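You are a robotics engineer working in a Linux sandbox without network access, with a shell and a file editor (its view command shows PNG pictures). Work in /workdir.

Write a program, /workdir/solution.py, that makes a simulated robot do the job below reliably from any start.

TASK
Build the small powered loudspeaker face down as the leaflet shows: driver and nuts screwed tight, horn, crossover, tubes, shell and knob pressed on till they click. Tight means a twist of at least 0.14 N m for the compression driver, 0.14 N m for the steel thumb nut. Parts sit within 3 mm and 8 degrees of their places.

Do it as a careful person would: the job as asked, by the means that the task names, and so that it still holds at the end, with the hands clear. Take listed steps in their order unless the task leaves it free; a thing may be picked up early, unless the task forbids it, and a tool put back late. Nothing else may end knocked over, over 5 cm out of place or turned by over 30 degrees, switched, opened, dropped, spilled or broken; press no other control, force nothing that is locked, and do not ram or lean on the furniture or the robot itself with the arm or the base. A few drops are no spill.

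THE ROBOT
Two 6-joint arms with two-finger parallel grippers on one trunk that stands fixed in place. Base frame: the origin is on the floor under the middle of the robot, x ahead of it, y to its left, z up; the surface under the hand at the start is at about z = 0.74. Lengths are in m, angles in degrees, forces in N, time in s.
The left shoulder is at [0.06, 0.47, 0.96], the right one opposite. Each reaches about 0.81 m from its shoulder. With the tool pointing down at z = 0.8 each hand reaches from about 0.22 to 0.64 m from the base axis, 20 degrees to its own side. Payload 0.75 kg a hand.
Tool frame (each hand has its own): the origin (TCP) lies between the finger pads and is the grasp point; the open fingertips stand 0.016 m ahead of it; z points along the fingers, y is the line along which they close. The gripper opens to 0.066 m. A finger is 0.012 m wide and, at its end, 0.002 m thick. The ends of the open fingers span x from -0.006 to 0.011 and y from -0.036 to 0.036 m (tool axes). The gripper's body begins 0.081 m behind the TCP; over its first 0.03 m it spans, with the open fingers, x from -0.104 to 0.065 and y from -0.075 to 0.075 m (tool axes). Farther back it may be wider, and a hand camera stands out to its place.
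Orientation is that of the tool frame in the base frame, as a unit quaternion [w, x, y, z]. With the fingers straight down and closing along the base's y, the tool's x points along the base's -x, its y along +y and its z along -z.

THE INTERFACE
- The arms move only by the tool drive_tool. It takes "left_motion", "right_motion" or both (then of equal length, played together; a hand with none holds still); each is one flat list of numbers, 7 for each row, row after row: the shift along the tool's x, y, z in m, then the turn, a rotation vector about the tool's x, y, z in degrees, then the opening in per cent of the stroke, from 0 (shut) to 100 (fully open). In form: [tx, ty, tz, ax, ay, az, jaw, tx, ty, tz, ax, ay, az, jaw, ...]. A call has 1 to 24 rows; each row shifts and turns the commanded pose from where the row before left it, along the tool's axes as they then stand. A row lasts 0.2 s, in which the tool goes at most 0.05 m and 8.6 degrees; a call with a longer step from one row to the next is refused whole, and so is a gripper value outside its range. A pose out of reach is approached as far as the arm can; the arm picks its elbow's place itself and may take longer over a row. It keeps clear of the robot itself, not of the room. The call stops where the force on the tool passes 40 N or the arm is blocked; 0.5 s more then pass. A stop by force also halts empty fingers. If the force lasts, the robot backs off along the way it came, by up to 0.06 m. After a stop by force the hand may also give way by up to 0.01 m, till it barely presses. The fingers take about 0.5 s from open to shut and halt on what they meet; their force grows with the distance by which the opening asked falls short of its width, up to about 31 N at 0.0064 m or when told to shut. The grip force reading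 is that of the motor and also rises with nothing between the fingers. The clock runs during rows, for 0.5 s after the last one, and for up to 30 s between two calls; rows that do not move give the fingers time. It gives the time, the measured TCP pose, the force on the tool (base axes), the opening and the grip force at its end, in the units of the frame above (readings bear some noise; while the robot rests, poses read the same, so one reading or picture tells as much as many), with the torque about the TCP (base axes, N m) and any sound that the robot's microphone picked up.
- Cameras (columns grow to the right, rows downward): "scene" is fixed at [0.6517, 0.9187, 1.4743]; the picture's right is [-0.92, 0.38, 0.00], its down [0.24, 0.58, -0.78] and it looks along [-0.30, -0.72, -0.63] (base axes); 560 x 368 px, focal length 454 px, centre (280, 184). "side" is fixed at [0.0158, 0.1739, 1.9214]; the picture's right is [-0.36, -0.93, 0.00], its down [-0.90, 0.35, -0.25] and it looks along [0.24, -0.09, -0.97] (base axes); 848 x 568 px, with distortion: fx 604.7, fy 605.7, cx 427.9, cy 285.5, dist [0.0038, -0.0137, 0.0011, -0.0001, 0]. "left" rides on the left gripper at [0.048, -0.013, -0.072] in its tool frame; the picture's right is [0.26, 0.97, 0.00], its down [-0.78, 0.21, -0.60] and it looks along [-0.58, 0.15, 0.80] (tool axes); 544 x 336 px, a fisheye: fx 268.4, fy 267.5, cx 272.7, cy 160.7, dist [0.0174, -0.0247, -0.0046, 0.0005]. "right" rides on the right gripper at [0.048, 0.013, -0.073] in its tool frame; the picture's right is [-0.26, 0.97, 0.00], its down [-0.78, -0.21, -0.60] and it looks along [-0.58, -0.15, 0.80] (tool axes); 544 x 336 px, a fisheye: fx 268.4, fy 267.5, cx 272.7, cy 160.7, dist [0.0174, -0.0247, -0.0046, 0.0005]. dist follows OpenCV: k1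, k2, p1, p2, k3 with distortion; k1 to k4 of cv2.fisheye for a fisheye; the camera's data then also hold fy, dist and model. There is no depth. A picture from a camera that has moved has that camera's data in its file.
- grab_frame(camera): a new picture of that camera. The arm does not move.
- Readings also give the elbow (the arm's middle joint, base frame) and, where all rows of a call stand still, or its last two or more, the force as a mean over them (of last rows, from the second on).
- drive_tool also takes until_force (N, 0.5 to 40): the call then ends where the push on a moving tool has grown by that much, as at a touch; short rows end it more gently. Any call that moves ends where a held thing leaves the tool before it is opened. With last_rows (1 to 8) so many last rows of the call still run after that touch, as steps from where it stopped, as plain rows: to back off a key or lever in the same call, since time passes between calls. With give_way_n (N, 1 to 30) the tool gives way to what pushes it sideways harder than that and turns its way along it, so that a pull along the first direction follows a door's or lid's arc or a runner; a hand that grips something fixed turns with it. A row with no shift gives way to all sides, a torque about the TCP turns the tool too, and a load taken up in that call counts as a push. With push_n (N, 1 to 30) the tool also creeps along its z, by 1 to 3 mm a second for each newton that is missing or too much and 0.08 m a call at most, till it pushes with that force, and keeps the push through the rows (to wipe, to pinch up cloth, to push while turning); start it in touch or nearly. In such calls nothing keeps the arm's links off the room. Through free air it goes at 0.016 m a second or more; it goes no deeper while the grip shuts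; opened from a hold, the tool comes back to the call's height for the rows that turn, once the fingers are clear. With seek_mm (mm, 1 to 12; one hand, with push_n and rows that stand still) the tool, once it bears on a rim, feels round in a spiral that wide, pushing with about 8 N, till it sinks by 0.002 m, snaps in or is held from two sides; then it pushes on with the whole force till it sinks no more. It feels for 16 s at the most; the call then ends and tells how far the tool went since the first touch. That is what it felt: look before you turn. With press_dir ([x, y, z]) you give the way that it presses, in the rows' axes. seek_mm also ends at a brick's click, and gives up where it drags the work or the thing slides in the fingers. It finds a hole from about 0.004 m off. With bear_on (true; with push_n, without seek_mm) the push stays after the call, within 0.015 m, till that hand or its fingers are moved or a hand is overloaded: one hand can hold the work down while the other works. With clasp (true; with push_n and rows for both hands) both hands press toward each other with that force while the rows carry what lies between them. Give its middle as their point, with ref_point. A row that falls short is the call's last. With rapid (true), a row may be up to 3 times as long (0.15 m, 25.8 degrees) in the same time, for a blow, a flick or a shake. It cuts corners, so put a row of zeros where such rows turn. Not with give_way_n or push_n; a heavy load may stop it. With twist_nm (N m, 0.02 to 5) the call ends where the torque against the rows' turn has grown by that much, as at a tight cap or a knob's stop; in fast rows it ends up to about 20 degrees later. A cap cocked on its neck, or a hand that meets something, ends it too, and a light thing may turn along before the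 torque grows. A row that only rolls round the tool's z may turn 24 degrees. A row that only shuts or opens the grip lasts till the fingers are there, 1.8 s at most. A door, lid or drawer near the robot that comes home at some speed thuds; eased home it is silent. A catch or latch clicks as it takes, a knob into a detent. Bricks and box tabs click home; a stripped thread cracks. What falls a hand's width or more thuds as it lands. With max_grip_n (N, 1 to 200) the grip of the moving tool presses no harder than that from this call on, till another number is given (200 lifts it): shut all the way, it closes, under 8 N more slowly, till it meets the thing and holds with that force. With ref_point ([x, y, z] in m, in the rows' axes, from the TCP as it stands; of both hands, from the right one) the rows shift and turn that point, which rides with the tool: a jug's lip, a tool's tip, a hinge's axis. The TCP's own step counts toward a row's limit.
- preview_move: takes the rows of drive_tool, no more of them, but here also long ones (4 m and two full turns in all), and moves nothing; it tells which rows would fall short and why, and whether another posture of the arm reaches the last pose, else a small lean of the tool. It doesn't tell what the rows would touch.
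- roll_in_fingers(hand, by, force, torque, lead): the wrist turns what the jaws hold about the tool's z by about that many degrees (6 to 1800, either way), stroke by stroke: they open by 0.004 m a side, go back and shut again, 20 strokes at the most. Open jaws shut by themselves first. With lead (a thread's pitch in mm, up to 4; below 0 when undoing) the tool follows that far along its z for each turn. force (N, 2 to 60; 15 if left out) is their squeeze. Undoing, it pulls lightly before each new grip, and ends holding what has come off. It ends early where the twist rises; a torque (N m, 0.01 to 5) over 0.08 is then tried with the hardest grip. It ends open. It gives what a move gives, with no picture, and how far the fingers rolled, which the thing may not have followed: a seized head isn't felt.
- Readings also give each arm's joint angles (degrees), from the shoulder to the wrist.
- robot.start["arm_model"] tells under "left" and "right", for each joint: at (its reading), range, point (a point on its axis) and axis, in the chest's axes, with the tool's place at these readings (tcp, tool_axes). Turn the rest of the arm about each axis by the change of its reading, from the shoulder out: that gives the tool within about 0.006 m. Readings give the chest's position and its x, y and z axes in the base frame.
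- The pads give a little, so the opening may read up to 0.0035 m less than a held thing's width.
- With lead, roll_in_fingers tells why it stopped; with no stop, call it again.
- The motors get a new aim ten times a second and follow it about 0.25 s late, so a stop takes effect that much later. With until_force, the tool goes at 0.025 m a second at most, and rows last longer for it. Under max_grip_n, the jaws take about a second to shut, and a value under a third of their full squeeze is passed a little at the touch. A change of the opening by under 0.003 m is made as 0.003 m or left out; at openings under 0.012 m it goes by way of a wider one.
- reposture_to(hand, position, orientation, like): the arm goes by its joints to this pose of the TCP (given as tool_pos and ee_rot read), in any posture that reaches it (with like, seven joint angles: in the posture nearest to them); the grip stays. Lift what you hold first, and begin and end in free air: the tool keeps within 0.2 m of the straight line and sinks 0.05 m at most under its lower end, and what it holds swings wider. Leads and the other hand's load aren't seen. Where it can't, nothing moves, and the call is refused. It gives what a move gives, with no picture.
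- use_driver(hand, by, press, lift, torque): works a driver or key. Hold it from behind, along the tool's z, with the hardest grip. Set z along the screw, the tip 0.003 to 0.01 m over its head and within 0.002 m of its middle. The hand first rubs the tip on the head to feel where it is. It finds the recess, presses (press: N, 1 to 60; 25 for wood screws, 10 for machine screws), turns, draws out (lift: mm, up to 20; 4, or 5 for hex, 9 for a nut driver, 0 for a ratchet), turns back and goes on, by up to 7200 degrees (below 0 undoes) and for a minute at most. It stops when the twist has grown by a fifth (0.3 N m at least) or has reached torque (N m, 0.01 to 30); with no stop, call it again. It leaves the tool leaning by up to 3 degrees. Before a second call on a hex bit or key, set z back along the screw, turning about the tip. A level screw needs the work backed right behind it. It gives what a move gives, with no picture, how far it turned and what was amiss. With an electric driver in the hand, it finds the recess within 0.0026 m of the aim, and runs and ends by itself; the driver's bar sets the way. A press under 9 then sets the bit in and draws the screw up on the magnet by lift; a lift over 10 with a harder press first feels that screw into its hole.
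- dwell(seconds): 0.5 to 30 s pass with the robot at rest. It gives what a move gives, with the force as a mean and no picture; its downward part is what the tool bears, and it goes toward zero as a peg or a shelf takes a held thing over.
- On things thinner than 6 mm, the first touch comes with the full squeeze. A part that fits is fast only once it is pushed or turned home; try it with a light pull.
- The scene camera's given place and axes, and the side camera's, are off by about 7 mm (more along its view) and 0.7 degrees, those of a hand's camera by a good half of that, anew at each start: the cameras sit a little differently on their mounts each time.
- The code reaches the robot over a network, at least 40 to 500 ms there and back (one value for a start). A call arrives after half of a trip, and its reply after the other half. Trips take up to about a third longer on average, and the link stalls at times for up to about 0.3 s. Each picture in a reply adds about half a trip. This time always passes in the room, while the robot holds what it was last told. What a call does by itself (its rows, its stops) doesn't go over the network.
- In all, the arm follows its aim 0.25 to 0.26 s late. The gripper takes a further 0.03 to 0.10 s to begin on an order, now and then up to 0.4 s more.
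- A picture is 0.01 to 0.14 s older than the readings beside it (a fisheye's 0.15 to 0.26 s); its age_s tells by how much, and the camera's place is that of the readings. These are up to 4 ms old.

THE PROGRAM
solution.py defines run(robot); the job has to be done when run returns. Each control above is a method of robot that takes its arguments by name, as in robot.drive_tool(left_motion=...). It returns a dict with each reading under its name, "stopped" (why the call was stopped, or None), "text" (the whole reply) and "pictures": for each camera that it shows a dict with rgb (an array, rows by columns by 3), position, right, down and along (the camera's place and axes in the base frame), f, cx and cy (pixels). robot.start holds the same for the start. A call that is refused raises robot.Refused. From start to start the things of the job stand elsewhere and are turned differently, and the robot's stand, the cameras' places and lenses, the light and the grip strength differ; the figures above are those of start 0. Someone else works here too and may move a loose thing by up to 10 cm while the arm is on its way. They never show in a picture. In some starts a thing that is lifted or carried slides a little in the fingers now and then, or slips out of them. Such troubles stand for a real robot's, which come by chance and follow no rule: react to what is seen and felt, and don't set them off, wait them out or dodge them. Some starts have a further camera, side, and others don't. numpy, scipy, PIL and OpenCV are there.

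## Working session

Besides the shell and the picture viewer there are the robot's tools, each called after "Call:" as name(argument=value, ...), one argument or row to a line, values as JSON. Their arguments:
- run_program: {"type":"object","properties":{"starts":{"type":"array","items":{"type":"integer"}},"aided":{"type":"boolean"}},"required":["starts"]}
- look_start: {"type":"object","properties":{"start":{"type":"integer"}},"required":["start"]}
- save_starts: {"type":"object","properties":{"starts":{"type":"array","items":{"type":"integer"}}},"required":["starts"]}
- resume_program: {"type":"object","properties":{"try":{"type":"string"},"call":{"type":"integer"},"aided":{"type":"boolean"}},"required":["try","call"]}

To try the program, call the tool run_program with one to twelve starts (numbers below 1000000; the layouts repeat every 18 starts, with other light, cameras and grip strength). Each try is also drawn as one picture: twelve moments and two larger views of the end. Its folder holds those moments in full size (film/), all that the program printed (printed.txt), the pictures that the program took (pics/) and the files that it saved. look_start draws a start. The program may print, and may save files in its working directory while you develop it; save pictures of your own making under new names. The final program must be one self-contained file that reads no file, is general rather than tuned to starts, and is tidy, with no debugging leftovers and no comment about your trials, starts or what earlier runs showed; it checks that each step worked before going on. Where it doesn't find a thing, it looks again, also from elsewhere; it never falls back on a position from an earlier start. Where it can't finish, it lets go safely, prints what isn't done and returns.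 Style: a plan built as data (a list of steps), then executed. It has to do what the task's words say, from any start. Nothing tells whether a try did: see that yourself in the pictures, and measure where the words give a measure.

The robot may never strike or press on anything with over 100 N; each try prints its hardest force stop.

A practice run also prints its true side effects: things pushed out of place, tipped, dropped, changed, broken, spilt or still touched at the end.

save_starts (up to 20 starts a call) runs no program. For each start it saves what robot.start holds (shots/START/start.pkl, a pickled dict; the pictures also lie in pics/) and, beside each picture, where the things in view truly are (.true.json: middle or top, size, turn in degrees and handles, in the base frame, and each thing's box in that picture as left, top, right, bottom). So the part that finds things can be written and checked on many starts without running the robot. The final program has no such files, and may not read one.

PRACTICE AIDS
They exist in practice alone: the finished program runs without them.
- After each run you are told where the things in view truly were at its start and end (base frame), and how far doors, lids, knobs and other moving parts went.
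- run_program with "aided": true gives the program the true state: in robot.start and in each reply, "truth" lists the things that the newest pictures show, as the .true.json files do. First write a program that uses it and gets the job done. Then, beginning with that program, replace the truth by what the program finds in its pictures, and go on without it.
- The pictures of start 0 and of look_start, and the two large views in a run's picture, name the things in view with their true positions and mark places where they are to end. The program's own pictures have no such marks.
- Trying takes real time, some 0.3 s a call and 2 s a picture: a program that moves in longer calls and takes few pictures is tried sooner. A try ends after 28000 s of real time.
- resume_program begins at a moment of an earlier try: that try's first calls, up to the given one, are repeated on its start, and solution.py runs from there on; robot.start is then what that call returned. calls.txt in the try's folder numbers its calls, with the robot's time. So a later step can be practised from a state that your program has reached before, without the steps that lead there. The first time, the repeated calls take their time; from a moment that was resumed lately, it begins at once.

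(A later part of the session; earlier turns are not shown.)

```bash
cd /workdir && cat src/j_planner.py
```

```text
# ---------------------------------------------------------------- planning

ROUND = 24
STEEPEST = 51
STOPOVER = 4.0
TURNING_SPARE = 8 * MM
ON_THE_WAY = (0, 0.3, 0.65, 1)
FINGERTIPS = np.array([3.5, 0, 16]) * MM
HAND_CORNERS = np.array([(-104, 0, -81), (60, 0, -63), (75, 0, -83), (-1.6, 0, 11), (8.5, 0, 11)]) * MM


@dataclass(frozen=True)
class Handling:
    """How a part is held, in kg, mm and degrees: at which points, how far down the fingers, and from where.

    It looks the same after so many turns. With a length its ends look the same, too; keyed, they differ in use.
    """
    mass: float
    width: float
    points: tuple
    depth: float
    turns: int
    azimuths: tuple = (0,)
    tilt: int = 48
    slant: float = 0.0
    length: float = 0.0
    keyed: bool = False

    def opening(self, spare=18 * MM):
        return min(self.width * MM + spare, STROKE)

    @cached_property
    def ends(self):
        return [np.eye(4)] + [pose((0, 0, self.length * MM), about("y", 180))] * (self.length > 0)

    @cached_property
    def grips(self):
        """Tool poses in the part's frame, apart from its symmetries; some are for when it has fallen on its head."""
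        tilts = [(tilt, 0) for tilt in range(-self.tilt, self.tilt + 1, 8)]
        tilts += [(tilt, 7) for tilt in (-156, -132, 132, 156, 180) if self.tilt > 120]
        return np.array([end @ pose((point - lower * UP) * MM, about("z", azimuth) @ about("x", self.slant))
                         @ pose(rotation=about("y", tilt) @ DOWN) @ pose((-2.5 * MM, 0, -self.depth * MM))
                         for end in self.ends[:1 + self.keyed] for point in self.points for azimuth in self.azimuths
                         for tilt, lower in tilts])

    @cached_property
    def symmetries(self):
        return np.array([end @ flat_pose(0, 0, 0, 360 * i / self.turns)
                         for end in self.ends[:2 - self.keyed] for i in range(self.turns)])


HANDLING = {
    "woofer": Handling(0.55, 54, ((0, 0, 45),), 6, 4, tuple(range(0, 90, 15))),
    "nut": Handling(0.03, 21, ((0, 0, 17),), 9, ROUND, tilt=128),
    "crossover": Handling(0.05, 25, ((0, 0, 14),), 9, 2, (45, 60, 75, 90, 105, 120, 135)),
    "horn": Handling(0.06, 30, ((0, 0, 30),), 9, 2, tuple(range(0, 180, 15))),
    "driver": Handling(0.2, 52, ((0, 0, 17),), 8, ROUND, tilt=128),
    "tube": Handling(0.01, 26, ((0, 0, 40),), 9, ROUND, tilt=104, length=55),
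    "shell": Handling(0.4, 45, ((5, 72, 84), (5, -72, 84)), 4, 1, (0, 180)),
    "amplifier": Handling(0.25, 44, ((-18, 0, 26),), 9, 1, (90, 270)),
    "knob": Handling(0.01, 22, ((0, 0, 12),), 10, ROUND, tilt=128),
    "baffle": Handling(0.0, 5, tuple((x, y, 24) for x in (-20, 10) for y in (-86.7, 86.7)), 13.5, 1, (0, 180)),
}
# Holds that only serve to slide a part out of an awkward place.
MAKESHIFT = {
    "tube": Handling(0.0, 54, ((0, 0, 27.5),), 13, ROUND, (0,), 0, 90, 55),
    "nut": Handling(0.0, 22, ((0, 0, 11),), 13, ROUND, (0,), 0, 90),
    "knob": Handling(0.0, 17, ((0, 0, 8.5),), 13, ROUND, (0,), 0, 90),
    "crossover": Handling(0.0, 25, ((0, 0, 18),), 14, 2, (0, 15, 30, 150, 165)),
    "amplifier": Handling(0.0, 46, ((-18, 0, 26),), 9, 1, (68, 79, 101, 112, 248, 259, 281, 292)),
    "shell": Handling(0.0, 12, ((171.5, 0, 62),), 9, 1, (90, 270)),
}


@dataclass
class Leg:
    """One carry: twin is a symmetry of the thing, in whose frame the tool takes it at grip and brings it to goal."""
    arm: Arm
    thing: Thing
    handling: Handling
    twin: np.ndarray
    grip: np.ndarray
    goal: np.ndarray
    cost: float
    last: bool = True


def makeshifts(thing):
    return [MAKESHIFT[thing.kind]] if thing.kind in MAKESHIFT else []


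def cheapest(legs):
    return min(legs, key=lambda leg: leg.cost, default=None)


def stands(place):
    return abs(place[2, 2]) > 0.7


def level(place):
    """A round thing's pose, turned about its axis so that y is level if it lies."""
    return place if stands(place) else place @ flat_pose(0, 0, 0, np.degrees(np.arctan2(place[2, 1], place[2, 0])))


def resting(shape, tilt):
    """The pose of a shape that is tipped by so many degrees and set on the origin."""
    corners = shape.corners @ about("y", tilt).T
    return pose((-(corners[:, 0].min() + corners[:, 0].max()) / 2, 0, -corners[:, 2].min()), about("y", tilt))


def upright_grip(thing, yaw):
    point = apply(thing.pose(), np.array(thing.handling.points[0]) * MM)
    return backed(pose(point, about("z", yaw) @ DOWN), (thing.handling.depth - 2) * MM)


def outline_of(thing):
    """Points round the thing as it is seen from above when it rests, in its own frame."""
    if thing.handling.turns == ROUND or not stands(thing.pose()):
        return thing.shape.corners
    hull = np.pad(cv2.convexHull(thing.shape.corners[:, :2].astype(np.float32))[:, 0], ((0, 0), (0, 1)))
    return np.vstack([along_line(a, b, 0.015)[:, :3] for a, b in zip(hull, np.roll(hull, 1, 0))] + [hull])


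def slid(place, shifts):
    """A pose after each of some shifts in x, y and degrees about its own upright."""
    places = np.tile(place, (len(shifts), 1, 1))
    places[:, :3, :3] = Rotation.from_euler("z", shifts[:, 2:], degrees=True).as_matrix() @ place[:3, :3]
    places[:, :2, 3] += shifts[:, :2]
    return places


def gap_to(thing, places, points):
    """Least level distance of some points from an oblong thing at each of the places."""
    local = (points[:, :2] - places[:, None, :2, 3]) @ places[:, :2, :2]
    return np.linalg.norm(np.maximum(np.abs(local) - thing.shape.corners[:, :2].max(0), 0), axis=-1).min(1)


def grid_of(*ranges):
    return np.array(list(itertools.product(*ranges)), float)


def stopovers(first, lay, pick, last, price, may_stay):
    """The cheapest chain of places that leads from the first grips to the last, with its cost.

    For each place and grip, lay and pick are the costs of setting the thing down there and of taking it again.
    """
    onward = last
    for _ in range(4):
        later = (pick + onward).min(1) + price
        onward = np.minimum(last, (lay + later[:, None]).min(0))
    total = (first + lay).min(1) + np.minimum(later, price + 60 if may_stay else np.inf)
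    stops = [np.argmin(total)]
    for _ in range(3):
        grip = np.argmin(pick[stops[-1]] + onward)
        if onward[grip] < last[grip]:
            stops.append(np.argmin(lay[:, grip] + later))
    return total.min(), stops


class Planner:
    """Chooses arms, grips and places on the table."""

    def __init__(self, arms, room):
        self.arms, self.room, self.chance = arms, room, np.random.default_rng(0)

    @staticmethod
    def strain(arm, tools, rise=0.0, load=0.0):
        """Cost of working at tool poses, with room to go up from them; with a rise, of joining parts there."""
        upward, cost = tools[..., 2, :3], np.full(tools.shape[:-2], np.inf)
        able = (upward[..., 2] < -np.cos(np.radians(STEEPEST))) & (np.abs(upward[..., 1]) < 0.25)
        able &= (upward @ HAND_CORNERS.T).min(-1) + tools[..., 2, 3] > TABLE + 6 * MM
        tools, upward = tools[able], upward[able]
        cost[able] = np.max([arm.kinematics.strain(lifted(tools, up), load) for up in (0, rise + 0.015)], 0)
        cost[able] += 25 * np.abs(upward[:, 1]) + 4 * (rise > 0) * upward[:, 0] ** 2
        return cost

    def holds(self, arm, handling, places, rise=0.0):
        """Least cost of each grip on a part at each of the places, whatever is around."""
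        twins = np.array_split(places[:, None, None] @ handling.symmetries[:, None], len(places) // 100 + 1)
        return np.vstack([self.strain(arm, some @ handling.grips, rise, handling.mass).min(1) for some in twins])

    def choices(self, arm, handling, place, relief, wanted=True, rise=0.0):
        """For each wanted grip, the least cost of it on a part at a place, and the symmetric place that gives it."""
        places = place @ handling.symmetries
        tools = places[:, None] @ handling.grips
        cost = np.where(wanted, self.strain(arm, tools, rise, handling.mass), np.inf)
        able, cloud = np.isfinite(cost), hand_cloud(arm, handling.opening())
        cost[able] += np.max([relief.crowding(backed(tools[able], back), cloud) for back in (0, 0.02, 0.05)], 0)
        cost[able] += self.chance.uniform(0, 0.2, able.sum())
        return cost.min(0), places[cost.argmin(0)]

    def takes(self, thing, handling, relief):
        """For each arm the cost of each grip on the thing where it is, and the symmetry that goes with it."""
        own, result = Relief([(t.shape, t.pose()) for t in self.room.things if thing in (t, t.root())]), {}
        here = level(thing.pose()) if handling.turns == ROUND else thing.pose()
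        for arm in self.arms:
            cost, places = self.choices(arm, handling, here, relief)
            cloud = hand_cloud(arm, handling.opening())
            cost[own.clearance(places @ handling.grips, cloud, 2 * MM) < 0.4 * MM] = np.inf
            result[arm] = cost, inverse(thing.pose()) @ places
        return result

    def legs(self, thing, handling, takes, goal, relief, rise=0.0):
        """The best carry to a goal for each arm that has one."""
        for arm, (cost, twins) in takes.items():
            more, places = self.choices(arm, handling, goal, relief, np.isfinite(cost), rise)
            i = np.argmin(cost + more)
            if np.isfinite(more[i]):
                yield Leg(arm, thing, handling, twins[i], handling.grips[i], places[i], cost[i] + more[i])

    def spots(self, thing, relief):
        """Some poses in which the thing may rest on the table, with a cost for being cramped or far."""
        handling, free, upward = thing.handling, self.room.free(relief), thing.pose()[2, 2]
        grid = grid_of(np.arange(0.22, 0.7, 0.015), np.arange(-0.63, 0.64, 0.015))
        grid = grid[free[cells_of(grid)] > 0.03]
        rests = [flat_pose(0, 0, 0, yaw) for yaw in np.arange(0, 360 / handling.turns, 15)]
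        if handling.turns == ROUND and (upward < 0.7 or handling.length):
            rests = 4 * rests + [flat_pose(0, 0, 0, yaw) @ resting(thing.shape, 90) for yaw in range(0, 360, 20)]
            rests += 4 * [resting(thing.shape, 180)] if upward < -0.7 else []
        pairs = self.chance.permutation(len(grid) * len(rests))[:12000]
        places, outline = np.array(rests)[pairs % len(rests)], outline_of(thing)
        places[:, :3, 3] += np.c_[grid[pairs // len(rests)], np.full(len(pairs), TABLE)]
        room = free[cells_of(apply_all(places, np.vstack([outline, outline / 2])))].min(1)
        places, room = places[room > 0.015][:900], room[room > 0.015][:900]
        far = np.linalg.norm(places[:, :2, 3] - thing.pose()[:2, 3], axis=1)
        return places, (np.maximum(0.04 - room, 0) / 0.015) ** 2 + 4 * far

    def route(self, thing, goal, rise, ghosts=()):
        """The first carry on the best way to a goal, which may lead over places on the table.

        With ghosts the thing is only put aside for now, where it can be taken when these bodies have come.
        """
        handling, relief, aside = thing.handling, self.room.relief(thing), bool(ghosts)
        takes = self.takes(thing, handling, relief)
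        direct = None if aside else cheapest(self.legs(thing, handling, takes, goal, relief, rise))
        limit = direct.cost - 1 if direct else np.inf
        if limit < 6 + 4 * (handling.length > 0):
            return direct
        then = self.room.relief(thing, ghosts) if aside else relief
        places, price = self.spots(thing, then)
        if not len(places):
            return direct

        def among(things, place, up=0.0):
            return np.hstack([self.choices(arm, handling, place, things, rise=up)[0] for arm in self.arms])

        def in_the_open(some, up=0.0):
            return np.hstack([self.holds(arm, handling, some, up) for arm in self.arms])

        first = np.hstack([takes[arm][0] for arm in self.arms])
        last = in_the_open(goal[None], rise)[0] if aside else among(relief, goal, rise)
        lay, unchecked = in_the_open(places), np.ones(len(places), bool)
        pick = lay.copy()
        for doubt in (*np.arange(0.5, 12, 0.1), np.inf):
            cost, stops = stopovers(first, lay, pick, last, price + STOPOVER + np.where(unchecked, doubt, 0), aside)
            if cost >= limit:
                break
            if not unchecked[stops].any():
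                return replace(cheapest(self.legs(thing, handling, takes, places[stops[0]], relief)), last=False)
            for i in [i for i in stops if unchecked[i]]:
                lay[i], unchecked[i] = among(relief, places[i]), False
                pick[i] = among(then, places[i]) if aside else lay[i]
        return direct

    def slide(self, thing):
        """A short way over the table, by a makeshift hold, to where the thing can be taken properly."""
        relief, outline = self.room.relief(thing), outline_of(thing)
        handlings = [replace(thing.handling, mass=0, depth=13), *makeshifts(thing)]
        takes, free = [self.takes(thing, handling, relief) for handling in handlings], self.room.free(relief)
        shifts = grid_of(*[np.arange(-0.09, 0.091, 0.015)] * 2, (-40, -20, 0, 20, 40))
        room = [free[cells_of(apply_all(slid(thing.pose(), share * shifts), outline))].min(1) for share in ON_THE_WAY]
        places = slid(thing.pose(), shifts)
        cost = np.min([self.holds(arm, thing.handling, places).min(1) for arm in self.arms], 0)
        cost += 15 * np.hypot(*shifts[:, :2].T) + np.maximum(0.05 - room[-1], 0) / 0.01
        cost[(np.min(room, 0) < np.minimum(room[0], 0.012)) | (np.hypot(*shifts[:, :2].T) < 0.02)] = np.inf
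        for i in np.argsort(cost)[:min(80, np.isfinite(cost).sum())]:
            if min(self.choices(arm, thing.handling, level(places[i]), relief)[0].min() for arm in self.arms) < 8:
                legs = [self.slide_to(thing, *way, places[i], relief) for way in zip(handlings, takes)]
                if any(legs):
                    return cheapest(filter(None, legs))
        return None

    def slide_to(self, thing, handling, takes, goal, relief):
        """The best way to slide a thing to a goal without turning it over."""
        legs = []
        for arm, (cost, twins) in takes.items():
            tools, able = goal @ twins @ handling.grips, np.isfinite(cost)
            cost = cost + self.strain(arm, tools)
            cost[able] += relief.crowding(tools[able], hand_cloud(arm, handling.opening()))
            i = np.argmin(cost)
            if np.isfinite(cost[i]):
                legs.append(Leg(arm, thing, handling, twins[i], handling.grips[i], goal @ twins[i], cost[i]))
        return cheapest(legs)

    def tow(self, baffle, goal):
        """The best way to slide the baffle to a goal, by its rim or by a stout part on it."""
        legs, relief = [], self.room.relief(baffle)
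        for thing in [t for t in self.room.things if t is baffle or t.root() is baffle and t.handling.mass > 0.2]:
            for handling in (replace(thing.handling, mass=0), *makeshifts(thing)):
                local = inverse(baffle.pose()) @ thing.pose()
                leg = self.slide_to(thing, handling, self.takes(thing, handling, self.room.relief(thing)), goal @ local,
                                    relief)
                if leg:
                    legs.append(replace(leg, thing=baffle, twin=np.eye(4), grip=local @ leg.twin @ leg.grip, goal=goal))
        return cheapest(legs)

    def set_down(self, arm):
        """The best place on the table for what the arm holds; if it cannot rest properly, just as it hangs."""
        thing, relief = arm.held, self.room.relief(arm.held)
        spots, price = self.spots(thing, relief)
        hanging = pose(rotation=DOWN) @ thing.local()
        height = TABLE + max(-apply(hanging, thing.shape.corners)[:, 2].min(), 0.02)
        for places in (spots[:, None] @ thing.handling.symmetries,
                       np.array([[flat_pose(*spot[:2, 3], height, yaw_of(spot)) @ hanging] for spot in spots])):
            cost = (self.strain(arm, places @ inverse(thing.local()), 0, arm.load) + price[:, None]).ravel()
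            best = np.argsort(cost)[:200]
            places = places.reshape(-1, 4, 4)[best]
            cloud = hand_cloud(arm, thing.handling.opening())
            cost = cost[best] + relief.crowding(places @ inverse(thing.local()), cloud)
            if np.isfinite(cost).any():
                return places[np.argmin(cost)]
        raise Trouble(f"there is no place to set the {thing.kind} down")

    def share_out(self, steps, baffle, ghosts=()):
        """For each step the loose thing that suits it, if there is one, and the cost of bringing it in one carry.

        A thing that is loose on top of others comes first.
        """
        result = {}
        for kind in dict.fromkeys(step.kind for step in steps):
            loose = [thing for thing in self.room.things if thing.kind == kind and not thing.parent]
            wanted = [step for step in steps if step.kind == kind][:len(loose)]
            cost = np.zeros((len(wanted), len(loose)))
            for j, thing in enumerate(loose):
                takes = self.takes(thing, thing.handling, self.room.relief(thing, ghosts))
                for i, step in enumerate(wanted):
                    site = (baffle @ step.nominal())[None]
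                    cost[i, j] = min(20, *((takes[arm][0] + self.holds(arm, thing.handling, site, step.rise * MM)).min()
                                           for arm in self.arms))
            on_top = [apply(thing.pose(), thing.shape.corners)[:, 2].min() > TABLE + 0.012 for thing in loose]
            pairs = zip(*linear_sum_assignment(cost - 25 * np.outer(np.arange(len(wanted)) == 0, on_top)))
            result.update({wanted[i]: (loose[j], cost[i, j]) for i, j in pairs})
        return result

    def upright(self, points):
        """Least cost of a tool that points straight down at each point, with room above it."""
        tools = np.tile(pose(rotation=DOWN), (len(points), 1, 1))
        tools[:, :3, 3] = points + 0.02 * UP
        stretch = np.min([arm.kinematics.stretch(tools) for arm in self.arms], 0)
        return np.where(stretch < REACH - 4 * MM, (np.maximum(stretch - 0.565, 0) / 0.015) ** 2, np.inf)

    def effort(self, places, steps, cramped):
        """How awkward the steps are with the baffle at each of some places.

        Heavy things, and one that is cramped, are to come in one carry.
        """
        cost = np.zeros(len(places))
        for step in sorted(steps, key=lambda step: not step.thread):
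            able, handling = np.flatnonzero(np.isfinite(cost)), HANDLING[step.kind]
            sites = places[able] @ step.nominal()
            if step.thread:
                cost[able] += 0.6 * self.upright(sites[:, :3, 3] + 0.025 * UP)
            for thing in [t for t in self.room.things if t.kind == step.kind]:
                if handling.mass > 0.1 and not step.thread or thing is cramped and step is steps[0]:
                    arm = min(self.arms, key=lambda a: norm(a.kinematics.shoulder - thing.pose()[:3, 3]))
                    cost[able] += 0.6 * self.holds(arm, handling, sites, step.rise * MM).min(1)
        return cost

    def station(self, baffle, steps, stuck, cramped=None):
        """The best place for the baffle from which the steps can be done, and the things in its way.

        It stays off the things that are stuck, and well off one that is cramped.
        """
        here, outline = baffle.pose(), outline_of(baffle)
        shifts = grid_of(np.arange(-0.264, 0.1, 0.012), np.arange(-0.195, 0.2, 0.015), np.arange(-40, 41, 10))
        places = slid(here, shifts)
        inside = cv2.distanceTransform(self.room.top.astype(np.uint8), cv2.DIST_L2, 5) * CELL
        core = inside[cells_of(apply_all(places, outline * (0.85, 0.72, 0)))].min(1)
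        beside = self.room.ground[cells_of(apply_all(places, outline * (1.2, 1.25, 0)))].max(1)
        able = (core > 0) & (beside < TABLE + MM)
        cost = 8 * np.hypot(*shifts[:, :2].T) + np.abs(shifts[:, 2]) / 30 + np.maximum(0.035 - core, 0) / 0.012
        cost[able] += self.effort(places[able], steps, cramped)
        able &= np.isfinite(cost)
        shifts, places, cost, blocked = shifts[able], places[able], cost[able], {}
        for thing in [t for t in self.room.things if t.root() is not baffle and able.any()]:
            points = apply(thing.pose(), outline_of(thing))
            gaps = [gap_to(baffle, slid(here, share * shifts), points) for share in ON_THE_WAY]
            blocked[thing] = np.min(gaps[1:], 0) < np.minimum(0.012, gaps[0] - 3 * MM)
            size = thing.shape.size
            cost += (thing is cramped) * np.maximum(0.08 - gaps[-1], 0) / 0.004
            cost += np.where(blocked[thing], np.inf if thing in stuck else 0.5 + 20 * size,
                             np.maximum(0.3 * size - 0.05 - gaps[-1], 0) / 0.015)
        if np.isfinite(cost).any():
            best = np.argmin(cost)
            return places[best], [thing for thing in blocked if blocked[thing][best]]
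        if len(steps) == 1:
            raise Trouble("there is no place for the baffle within reach")
        return self.station(baffle, steps[:-1], stuck, cramped)

    def viewpoint(self, arm, point, distance, unlike=()):
        """A tool pose from which the camera sees a point from about this distance, and not along the given lines."""
        seat = arm.camera_seat()
        sight = seat[:3, :3] @ unit((0, -0.27, 1))
        turns = [about("z", azimuth) @ about("y", tilt) @ DOWN
                 for azimuth in range(0, 360, 15) for tilt in range(-40, 41, 10)]
        tools = np.array([pose(point - r @ (seat[:3, 3] + distance * sight), r) for r in turns])
        lines = tools[:, :3, :3] @ sight
        cost = arm.kinematics.strain(tools) + 8 * (lines[:, 2] + 1) + 3 * (tools[:, 0, 0] + 1)
        cost += np.degrees(np.abs(arm.kinematics.solve(tools) - arm.q)).max(1) / 60
        for line in unlike:
            cost += 6 * np.exp(-np.square(np.linalg.norm(lines - line, axis=1) / 0.4))
        able = np.flatnonzero(np.isfinite(cost))
        cost[able[self.room.relief().clearance(tools[able], hand_cloud(arm, STROKE), 20 * MM) < 0.02]] = np.inf
        return tools[np.argmin(cost)], cost.min()

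    def stroke(self, thing):
        """The arm that can roll furthest round an upright thing, the yaw at which it begins, and how far it gets."""
        relief, best = self.room.relief(but=thing), (None, 0.0, 0.0)
        yaws = np.arange(0, 360, 10.0)
        tools = np.array([upright_grip(thing, yaw) for yaw in yaws])
        for arm in self.arms:
            order = np.argsort(arm.kinematics.solve(tools)[:, 5])
            free = np.isfinite(arm.kinematics.strain(lifted(tools, 0.012)))
            free &= np.isfinite(relief.crowding(tools, hand_cloud(arm, thing.handling.opening(TURNING_SPARE))))
            for is_free, run in itertools.groupby(order, key=lambda i: free[i]):
                run = list(run)
                span = 10.0 * (len(run) - 1) - arm.kinematics.stretch(tools[0])
                if is_free and span > best[2]:
                    best = arm, yaws[run[0]], span
        return best

    def poke(self, arm, point, rim):
        """The best pose of the shut fingers with their tips on a circle round a point, and its cost."""
        tools = np.array([pose(point, about("z", azimuth)) @ pose((side * rim, 0, 0), about("y", tilt) @ DOWN)
                          @ pose(-FINGERTIPS)
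                          for azimuth, tilt, side in grid_of(range(0, 360, 15), range(-24, 25, 8), SIDES)])
        cost = self.strain(arm, tools, 0.01)
        cost += self.room.relief().crowding(lifted(tools, 0.022), hand_cloud(arm, 0.0))
        return tools[np.argmin(cost)], cost.min()
```

```bash
cd /workdir && ls runs | tail -14 && cat dev/lg.py && grep -n "TROUBLE\|found\|struck" runs/024_start107/log.txt | head -60
```

```text
023_start62
023_start67
024_start100
024_start101
024_start102
024_start103
024_start104
024_start105
024_start106
024_start107
024_start108
024_start109
024_start110
024_start111
"""lg.py run from to [width]: compact log"""
import sys,re,os
run,a,b=sys.argv[1],int(sys.argv[2]),int(sys.argv[3]); W=int(sys.argv[4]) if len(sys.argv)>4 else 220; n=0
for l in open(f'/workdir/runs/{run}/log.txt'):
    m=re.match(r'\s+#(\d+)',l)
    if m: n=int(m.group(1))
    if a<=n<=b:
        l=l.rstrip().replace('drive_tool ','').replace("'",'').replace('_motion','').replace(', ',',').replace('; the commanded pose is now the measured one','')
        l=re.sub(r' t=[\d.]+| pos=\[[^\]]*\]','',l) if 'P' not in sys.argv else l
        l=re.sub(r'(\| )?stops so far.*','',l)
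        if 'Q' in sys.argv and re.match(r'\s+#\d+ \{(left|right): \d+\} ',l) and 'STOP' not in l and re.search(r'g=[-\d.]+\s*$',l): continue
        if 'look' in l[:14]: l=' '.join(re.findall(r'^\s*#\d+|\w+:[\d.]+/\d+\[[^\]]*\]',l)[:int(os.environ.get('N',3))+1])
        print(l.strip()[:W])
33:found baffle (540.0,132.0,740.0) yaw -99.0 tilt 0.0
50:found shell (522.3,503.1,740.0) yaw 122.2 tilt 0.0
53:found amplifier (559.9,-352.9,740.0) yaw 4.6 tilt 0.0
55:found woofer (628.7,-149.7,740.0) yaw 84.9 tilt 0.0
57:found crossover (386.5,-386.2,740.0) yaw 19.9 tilt 0.0
59:found horn (487.8,-99.3,740.0) yaw 84.5 tilt 0.0
62:found driver (324.2,-237.9,740.0) yaw 0.0 tilt 0.0
79:found tube (418.5,-221.6,753.3) yaw 45.0 tilt 90.0
80:found tube (372.1,-76.2,753.3) yaw 166.8 tilt 90.0
88:found nut (398.0,47.0,740.0) yaw -0.0 tilt 0.0
89:found nut (357.0,-8.6,740.0) yaw -0.0 tilt 0.0
90:found nut (310.8,-3.1,740.0) yaw -0.0 tilt 0.0
91:found nut (320.2,170.1,740.0) yaw -0.0 tilt 0.0
93:found knob (510.4,-211.6,740.0) yaw -0.0 tilt 0.0
202:TROUBLE woofer the nut slipped out of the fingers
218:found nut (347.7,161.7,762.0) yaw 0.0 tilt 180.0
346:TROUBLE first woofer nut the nut is not where it was
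433:TROUBLE first woofer nut the fingers did not close on the nut
446:struck off nut 0.03
450:found nut (688.7,330.9,740.0) yaw -0.0 tilt 0.0
458:struck off nut 0.03
654:TROUBLE second woofer nut the nut is not where it was
665:struck off nut 0.02
669:found nut (467.4,-266.3,740.0) yaw 0.0 tilt 0.0
1239:TROUBLE second port tube the tube does not click
1504:TROUBLE first plate nut the nut slipped out of the fingers
1520:found nut (353.3,451.6,762.0) yaw 0.0 tilt 180.0
1753:TROUBLE second plate nut a nut is missing
1832:TROUBLE second plate nut a nut is missing
1910:TROUBLE second plate nut a nut is missing
1989:TROUBLE second plate nut a nut is missing
2067:TROUBLE second plate nut a nut is missing
2146:TROUBLE second plate nut a nut is missing
2216:found nut (761.6,-553.3,750.5) yaw -96.3 tilt 90.0
2224:struck off nut 0.06
2236:TROUBLE second plate nut a nut is missing
2316:TROUBLE second plate nut a nut is missing
```

```bash
cd /workdir && cat dev/harness.py dev/trk.py
```

```text
"""dev harness: logging wrapper, truth helpers"""
from lib import *
NAMES={'speaker baffle':'baffle','woofer':'woofer','amplifier plate':'amplifier','tweeter horn':'horn','compression driver':'driver','crossover board':'crossover','steel thumb nut':'nut','yellow volume knob':'knob','red port tube':'tube','rear shell':'shell'}
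def true_pose(t):
    x,y,z=t['centre']; n=NAMES[t['name']]
    if n=='tube' and t['tilt']>45: return flat_pose(x,y,z,t['yaw'])@pose(rotation=about('x',90))@pose((0,0,-.0275))
    T=flat_pose(x,y,t['foot_top_z'][0] if t['foot_top_z'][0]>.742 else .74,t['yaw'])
    return T@pose((-.015,0,0)) if n=='shell' else T
def start_truth(s):
    th={}
    for c in('side','scene','left','right'):
        for t in json.load(open(f'/workdir/shots/{s%18}/pics/000_{c}.true.json'))['things']:
            if t['name'] in NAMES: th[(t['name'],tuple(t['centre']))]=t
    return [(NAMES[t['name']],true_pose(t)) for t in th.values()]
def start_no(): return int(os.getcwd().split('start')[-1].split('_')[0])
def truth_of(rep):
    t=rep.get('truth') or []
    return t['things'] if isinstance(t,dict) else t
LOG=None
def log(*a):
    global LOG
    if LOG is None: LOG=open('log.txt','a')
    print(*a,file=LOG,flush=True)
import re,signal
LIMIT=[2000]
def _dog(*a): raise RuntimeError('watchdog')
try: signal.signal(signal.SIGVTALRM,_dog)
except ValueError: pass
def extra(text):
    return ' | '.join(l for l in text.split('\n') if l and not re.match(r'(stopped in|left_|right_|chest|clock|left joints allow|right joints allow|truth)',l))[:600]
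class Rec:
    def __init__(s,robot,n=0):
        s.r=robot; s.log=[]; s.start=robot.start; s.Refused=robot.Refused; s.n=n; s.truth=truth_of(robot.start)
    def __getattr__(s,name):
        if name.startswith('__'): raise AttributeError(name)
        def f(**kw):
            signal.setitimer(signal.ITIMER_VIRTUAL,0)
            if s.n>LIMIT[0]: raise RuntimeError('call limit')
            r=getattr(s.r,name)(**kw); s.n+=1; signal.setitimer(signal.ITIMER_VIRTUAL,200)
            if name=='grab_frame':
                with open('calls.pkl','ab') as fh: pickle.dump((s.n,name,kw,{'pictures':r['pictures'],'truth':truth_of(r)}),fh)
            else:
                with open('calls.pkl','ab') as fh: pickle.dump((s.n,name,kw,{k:v for k,v in r.items() if k not in('pictures','truth')},[(a.load,a.pushing) for a in getattr(s,'arms',[])]),fh)
            if name=='grab_frame': s.truth=truth_of(r)
            else:
                h=kw.get('hand') or ('left' if 'left_motion' in kw else 'right')
                o={k:(len(v)//7 if k.endswith('motion') else np.round(v,2).tolist() if not isinstance(v,str) else v) for k,v in kw.items()}
                log(f"  #{s.n} t={r.get('clock')} {name} {o} pos={r.get(h+'_tool_pos')} F={r.get(h+'_wrist_force')} M={r.get(h+'_moment')} w={r.get(h+'_grip_width')} g={r.get(h+'_finger_force')} {'STOP '+str(r['stopped']) if r['stopped'] else ''} {extra(r['text'])}")
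            return r
        return f
def fmt(T): 
    return f"({T[0,3]*1e3:.1f},{T[1,3]*1e3:.1f},{T[2,3]*1e3:.1f}) yaw {yaw_of(T):.1f} tilt {angle_between(T[:3,2],UP):.1f}"
def true_room(room,things):
    b=[t for t in things if t.kind=='baffle'][0].pose()
    X,Y=np.meshgrid(CORNER[0]+CELL*np.arange(CELLS[0]),CORNER[1]+CELL*np.arange(CELLS[1]),indexing='ij')
    room.top=(X>max(b[0,3]-.26,.19))&(X<b[0,3]+.3)&(Y>-.54)&(Y<.66)
    lx=b[0,3]+.19
    room.ground=np.maximum(room.ground,np.where((X>lx)&(abs(Y-b[1,3])<.28),np.minimum(.745+(X-lx)*1.4,1.01),0)).astype(np.float32)
    room.top&=room.ground<.741
def show_room(room,f=None,extra=()):
    h=room.relief().heights; im=cv2.applyColorMap(np.clip((h-.74)/.13*255,0,255).astype(np.uint8),cv2.COLORMAP_TURBO)
    im[(h<.741)&room.top]=(200,230,200)
    for t,T in extra:
        p=apply(T,outline_of(t)); im[cells_of(p)]=0; cv2.polylines(im,[cv2.convexHull(np.stack(cells_of(p)[::-1],1).astype(np.int32))],True,(0,0,0))
    im=im[130:450,150:800][::-1,::-1].copy()
    if f: cv2.imwrite(f,im)
    return im

def rel(a,b): return (step_of(inverse(a)@b)*[1e3,1e3,1e3,57.3,57.3,57.3]).round(1)
def versus(robot,t):
    """estimate minus truth: x,y,z(foot),yaw, true tilt"""
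    c=[u for u in getattr(robot,'truth',[]) if NAMES.get(u['name'])==t.kind]
    if not c: return ''
    T=t.pose(); P=apply(T,t.shape.corners); mid=apply(T,(t.shape.corners.min(0)+t.shape.corners.max(0))/2)
    u=min(c,key=lambda u:norm(mid-u['centre'])); d=(mid-u['centre'])*1e3; h=HANDLING[t.kind]
    return f"[{d[0]:.0f},{d[1]:.0f},{d[2]:.0f}"+(f",{wrap(yaw_of(T)-u['yaw'],360/h.turns):.0f}d" if h.turns<ROUND else '')+(f" tilt {angle_between(T[:3,2],UP):.0f}/{u['tilt']}" if u['tilt'] not in(0,90) or t.parent is not None and not isinstance(t.parent,Thing) else '')+']'
_absorb=Eyes.absorb
def absorb(self,arm,picture,*a,**k):
    t=time.process_time(); r=_absorb(self,arm,picture,*a,**k); n=getattr(self.robot,'n',0)
    os.makedirs('fit',exist_ok=True); cv2.imwrite(f'fit/{n:04d}_{arm.hand}.jpg',draw(picture,r.seen.values()),[cv2.IMWRITE_JPEG_QUALITY,85])
    pickle.dump((arm.hand,arm.camera(),arm.pose(),arm.opening,[(u.kind,u.pose(),u is arm.held,u.parent is not None) for u in self.things],getattr(self.robot,'truth',[]),picture.data),open(f'fit/{n:04d}.pkl','wb'))
    log(f"  #{n} look {arm.hand} {time.process_time()-t:.1f}s",' '.join(f'{t.kind[:4]}:{e.support():.2f}/{e.weight.sum():.0f}{versus(self.robot,t)}' for t,e in r.seen.items()))
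    return r
Eyes.absorb=absorb
def brief(v):
    if isinstance(v,Leg): return f'Leg({v.arm.hand} {v.thing.kind} tilt {angle_between(-(v.thing.pose()@v.twin@v.grip)[:3,2],UP):.0f} from {fmt(v.thing.pose())} to {fmt(v.goal)} cost {v.cost:.1f} last={v.last})'
    if isinstance(v,Arm): return v.hand
    if isinstance(v,Thing): return v.kind
    if isinstance(v,Step): return v.name
    if isinstance(v,list) and v and isinstance(v[0],Step): return v[0].name
    if isinstance(v,np.ndarray) and v.shape==(4,4): return fmt(v)
    if isinstance(v,(float,int,str)): return str(v)
    return '_'
def trace(cls,*names):
    for name in names:
        def wrapped(self,*a,_f=getattr(cls,name),_n=name,**k):
            log(f'{_n}',' '.join(brief(v) for v in a)); return _f(self,*a,**k)
        setattr(cls,name,wrapped)
Worker=Fitter; trace(Porter,'carry','lay','drag','restation','unblock'); trace(Scout,'take_stock'); trace(Fitter,'seat','screw','fit','press_on','release')
_let=Worker.let_go
def let_go(arm,parent,anchor,spread):
    log('let_go: held vs anchor',rel((parent.pose() if parent else np.eye(4))@anchor,arm.held.pose())); return _let(arm,parent,anchor,spread)
Porter.let_go=staticmethod(let_go)
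def holders(w): return (w.eyes,*w.arms)
def save(w,tag=''):
    r=w.eyes.robot; w.n=r.n; st=w.start; w.start=None
    for o in holders(w): o.robot=None
    pickle.dump(w,open(f'cp{r.n}.pkl','wb')); log('CHECKPOINT',r.n,tag)
    for o in holders(w): o.robot=r
    w.start=st
def restore(robot,f):
    w=pickle.load(open(f,'rb')); r=Rec(robot,w.n); r.arms=w.arms
    for o in holders(w): o.robot=r
    return w
_persist=Fitter.persist
def persist(self,action,steps):
    save(self,steps[0].name); return _persist(self,action,steps)
Fitter.persist=persist
def dev_run(robot,resume=None,until=None):
    """the whole job, or from a checkpoint; until = name of first step not to do"""
    import traceback
    try:
        if resume: w=restore(robot,resume)
        else:
            pickle.dump(dict(robot.start),open('start.pkl','wb')); r=Rec(robot); w=Fitter(r); r.arms=w.arms; w.take_over(); tr=start_truth(start_no()); E=[]
            for t in w.things:
                c=t.shape.corners.mean(0); d,T=min(((norm(apply(t.pose(),c)-apply(T,c)),T) for k,T in tr if k==t.kind),key=lambda x:x[0])
                E.append(f"{t.kind[:3]}{d*1e3:.0f}"+(f"/{wrap(yaw_of(t.pose())-yaw_of(T),360/t.handling.turns):.0f}" if t.handling.turns<ROUND else ''))
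            log('SURVEY',' '.join(E),[t.kind for t in w.missing]); show_room(w.room,'room.png')
        if until=='survey': return
        if not w.done and not w.placed: w.persist(w.restation,PLAN)
        for i,st in enumerate(PLAN):
            if st.name==until: break
            if st not in w.done: w.persist(w.fit,PLAN[i:])
        save(w,'end'); w.release()
        for a in w.arms: w.park(a)
        log('FINISHED',w.arms[0].reply['clock'],w.arms[1].reply['clock']); print('finished')
    except Exception: log('CRASH',traceback.format_exc()); print('crash')

_init=Picture.__init__
def init(self,data,room=None): _init(self,data,room or Room([])); self.data=data
Picture.__init__=init
class Frame: pass
def frames(run,only=None):
    fs=[f for f in sorted(glob.glob(f'/workdir/runs/{run}/fit/*.pkl')) if '0000' not in f]; ps=[f for f in sorted(glob.glob(f'/workdir/runs/{run}/pics/*.png')) if '/000_' not in f]
    for i,f in enumerate(fs):
        n=int(f[-8:-4])
        if only is not None and n not in only: continue
        d=pickle.load(open(f,'rb')); F=Frame(); F.n=n; F.run=run; F.hand,F.camera,F.tool,F.opening,F.things,F.truth=d[:6]
        F.picture=Picture(d[6]) if len(d)>6 else load(ps[i]); F.picture.pose=F.camera; v=inverse(F.camera); ap=pose((0,F.opening/2,0))
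        F.fingers=[(FINGER,v@F.tool@ap),(FINGER,v@F.tool@MIRROR@ap)]; F.bodies=[(k,v@T) for k,T,*_ in F.things]
        yield F
import lib; lib.log=lambda *a:log(*a); lib.rel=rel; lib.fmt=fmt
DROP=[0,None]
_follow=Arm.follow
def follow(self,path,rest=0,**o):
    if DROP[0] and self.held and self.load and len(path)>9 and sys._getframe(3).f_code.co_name=='fly' and self.opening>.005:
        if DROP[1] is None: DROP[1]=np.random.default_rng(start_no())
        if DROP[1].random()<DROP[0]:
            k=int(DROP[1].integers(3,len(path)-2)); _follow(self,path[:k]); log('INJECTED DROP',self.held.kind,fmt(self.held.pose()))
            self.grip(min(self.opening+.02,STROKE)); self.still(2); return self.grip(0)
    return _follow(self,path,rest,**o)
Arm.follow=follow
import fcntl,gc
def _locked(f):
    def g(*a,**k):
        with open(f'/tmp/heavy{os.getpid()//2%3}.lock','w') as fh:
            fcntl.flock(fh,fcntl.LOCK_EX); r=f(*a,**k); gc.collect(); return r
    return g
Scout.find_missing=_locked(Scout.find_missing); Scout.find_baffle=_locked(Scout.find_baffle)
"""trk.py run kind from to : where the things of a kind truly were, printed when it changes"""
from harness import *
run,kind,a,b=sys.argv[1],sys.argv[2],int(sys.argv[3]),int(sys.argv[4]); seen=[]
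for f in sorted(glob.glob(f'/workdir/runs/{run}/fit/*.pkl')):
    n=int(f[-8:-4])
    if not a<=n<=b: continue
    d=pickle.load(open(f,'rb'))
    for u in d[5]:
        if NAMES.get(u['name'])==kind and not any(norm(np.array(u['centre'])-c)<.003 and abs(u['tilt']-t)<10 for c,t in seen):
            seen.append((np.array(u['centre']),u['tilt'])); print(n,u['centre'],'tilt',u['tilt'],'yaw',u['yaw'],'| tool',d[2][:3,3].round(3))
```

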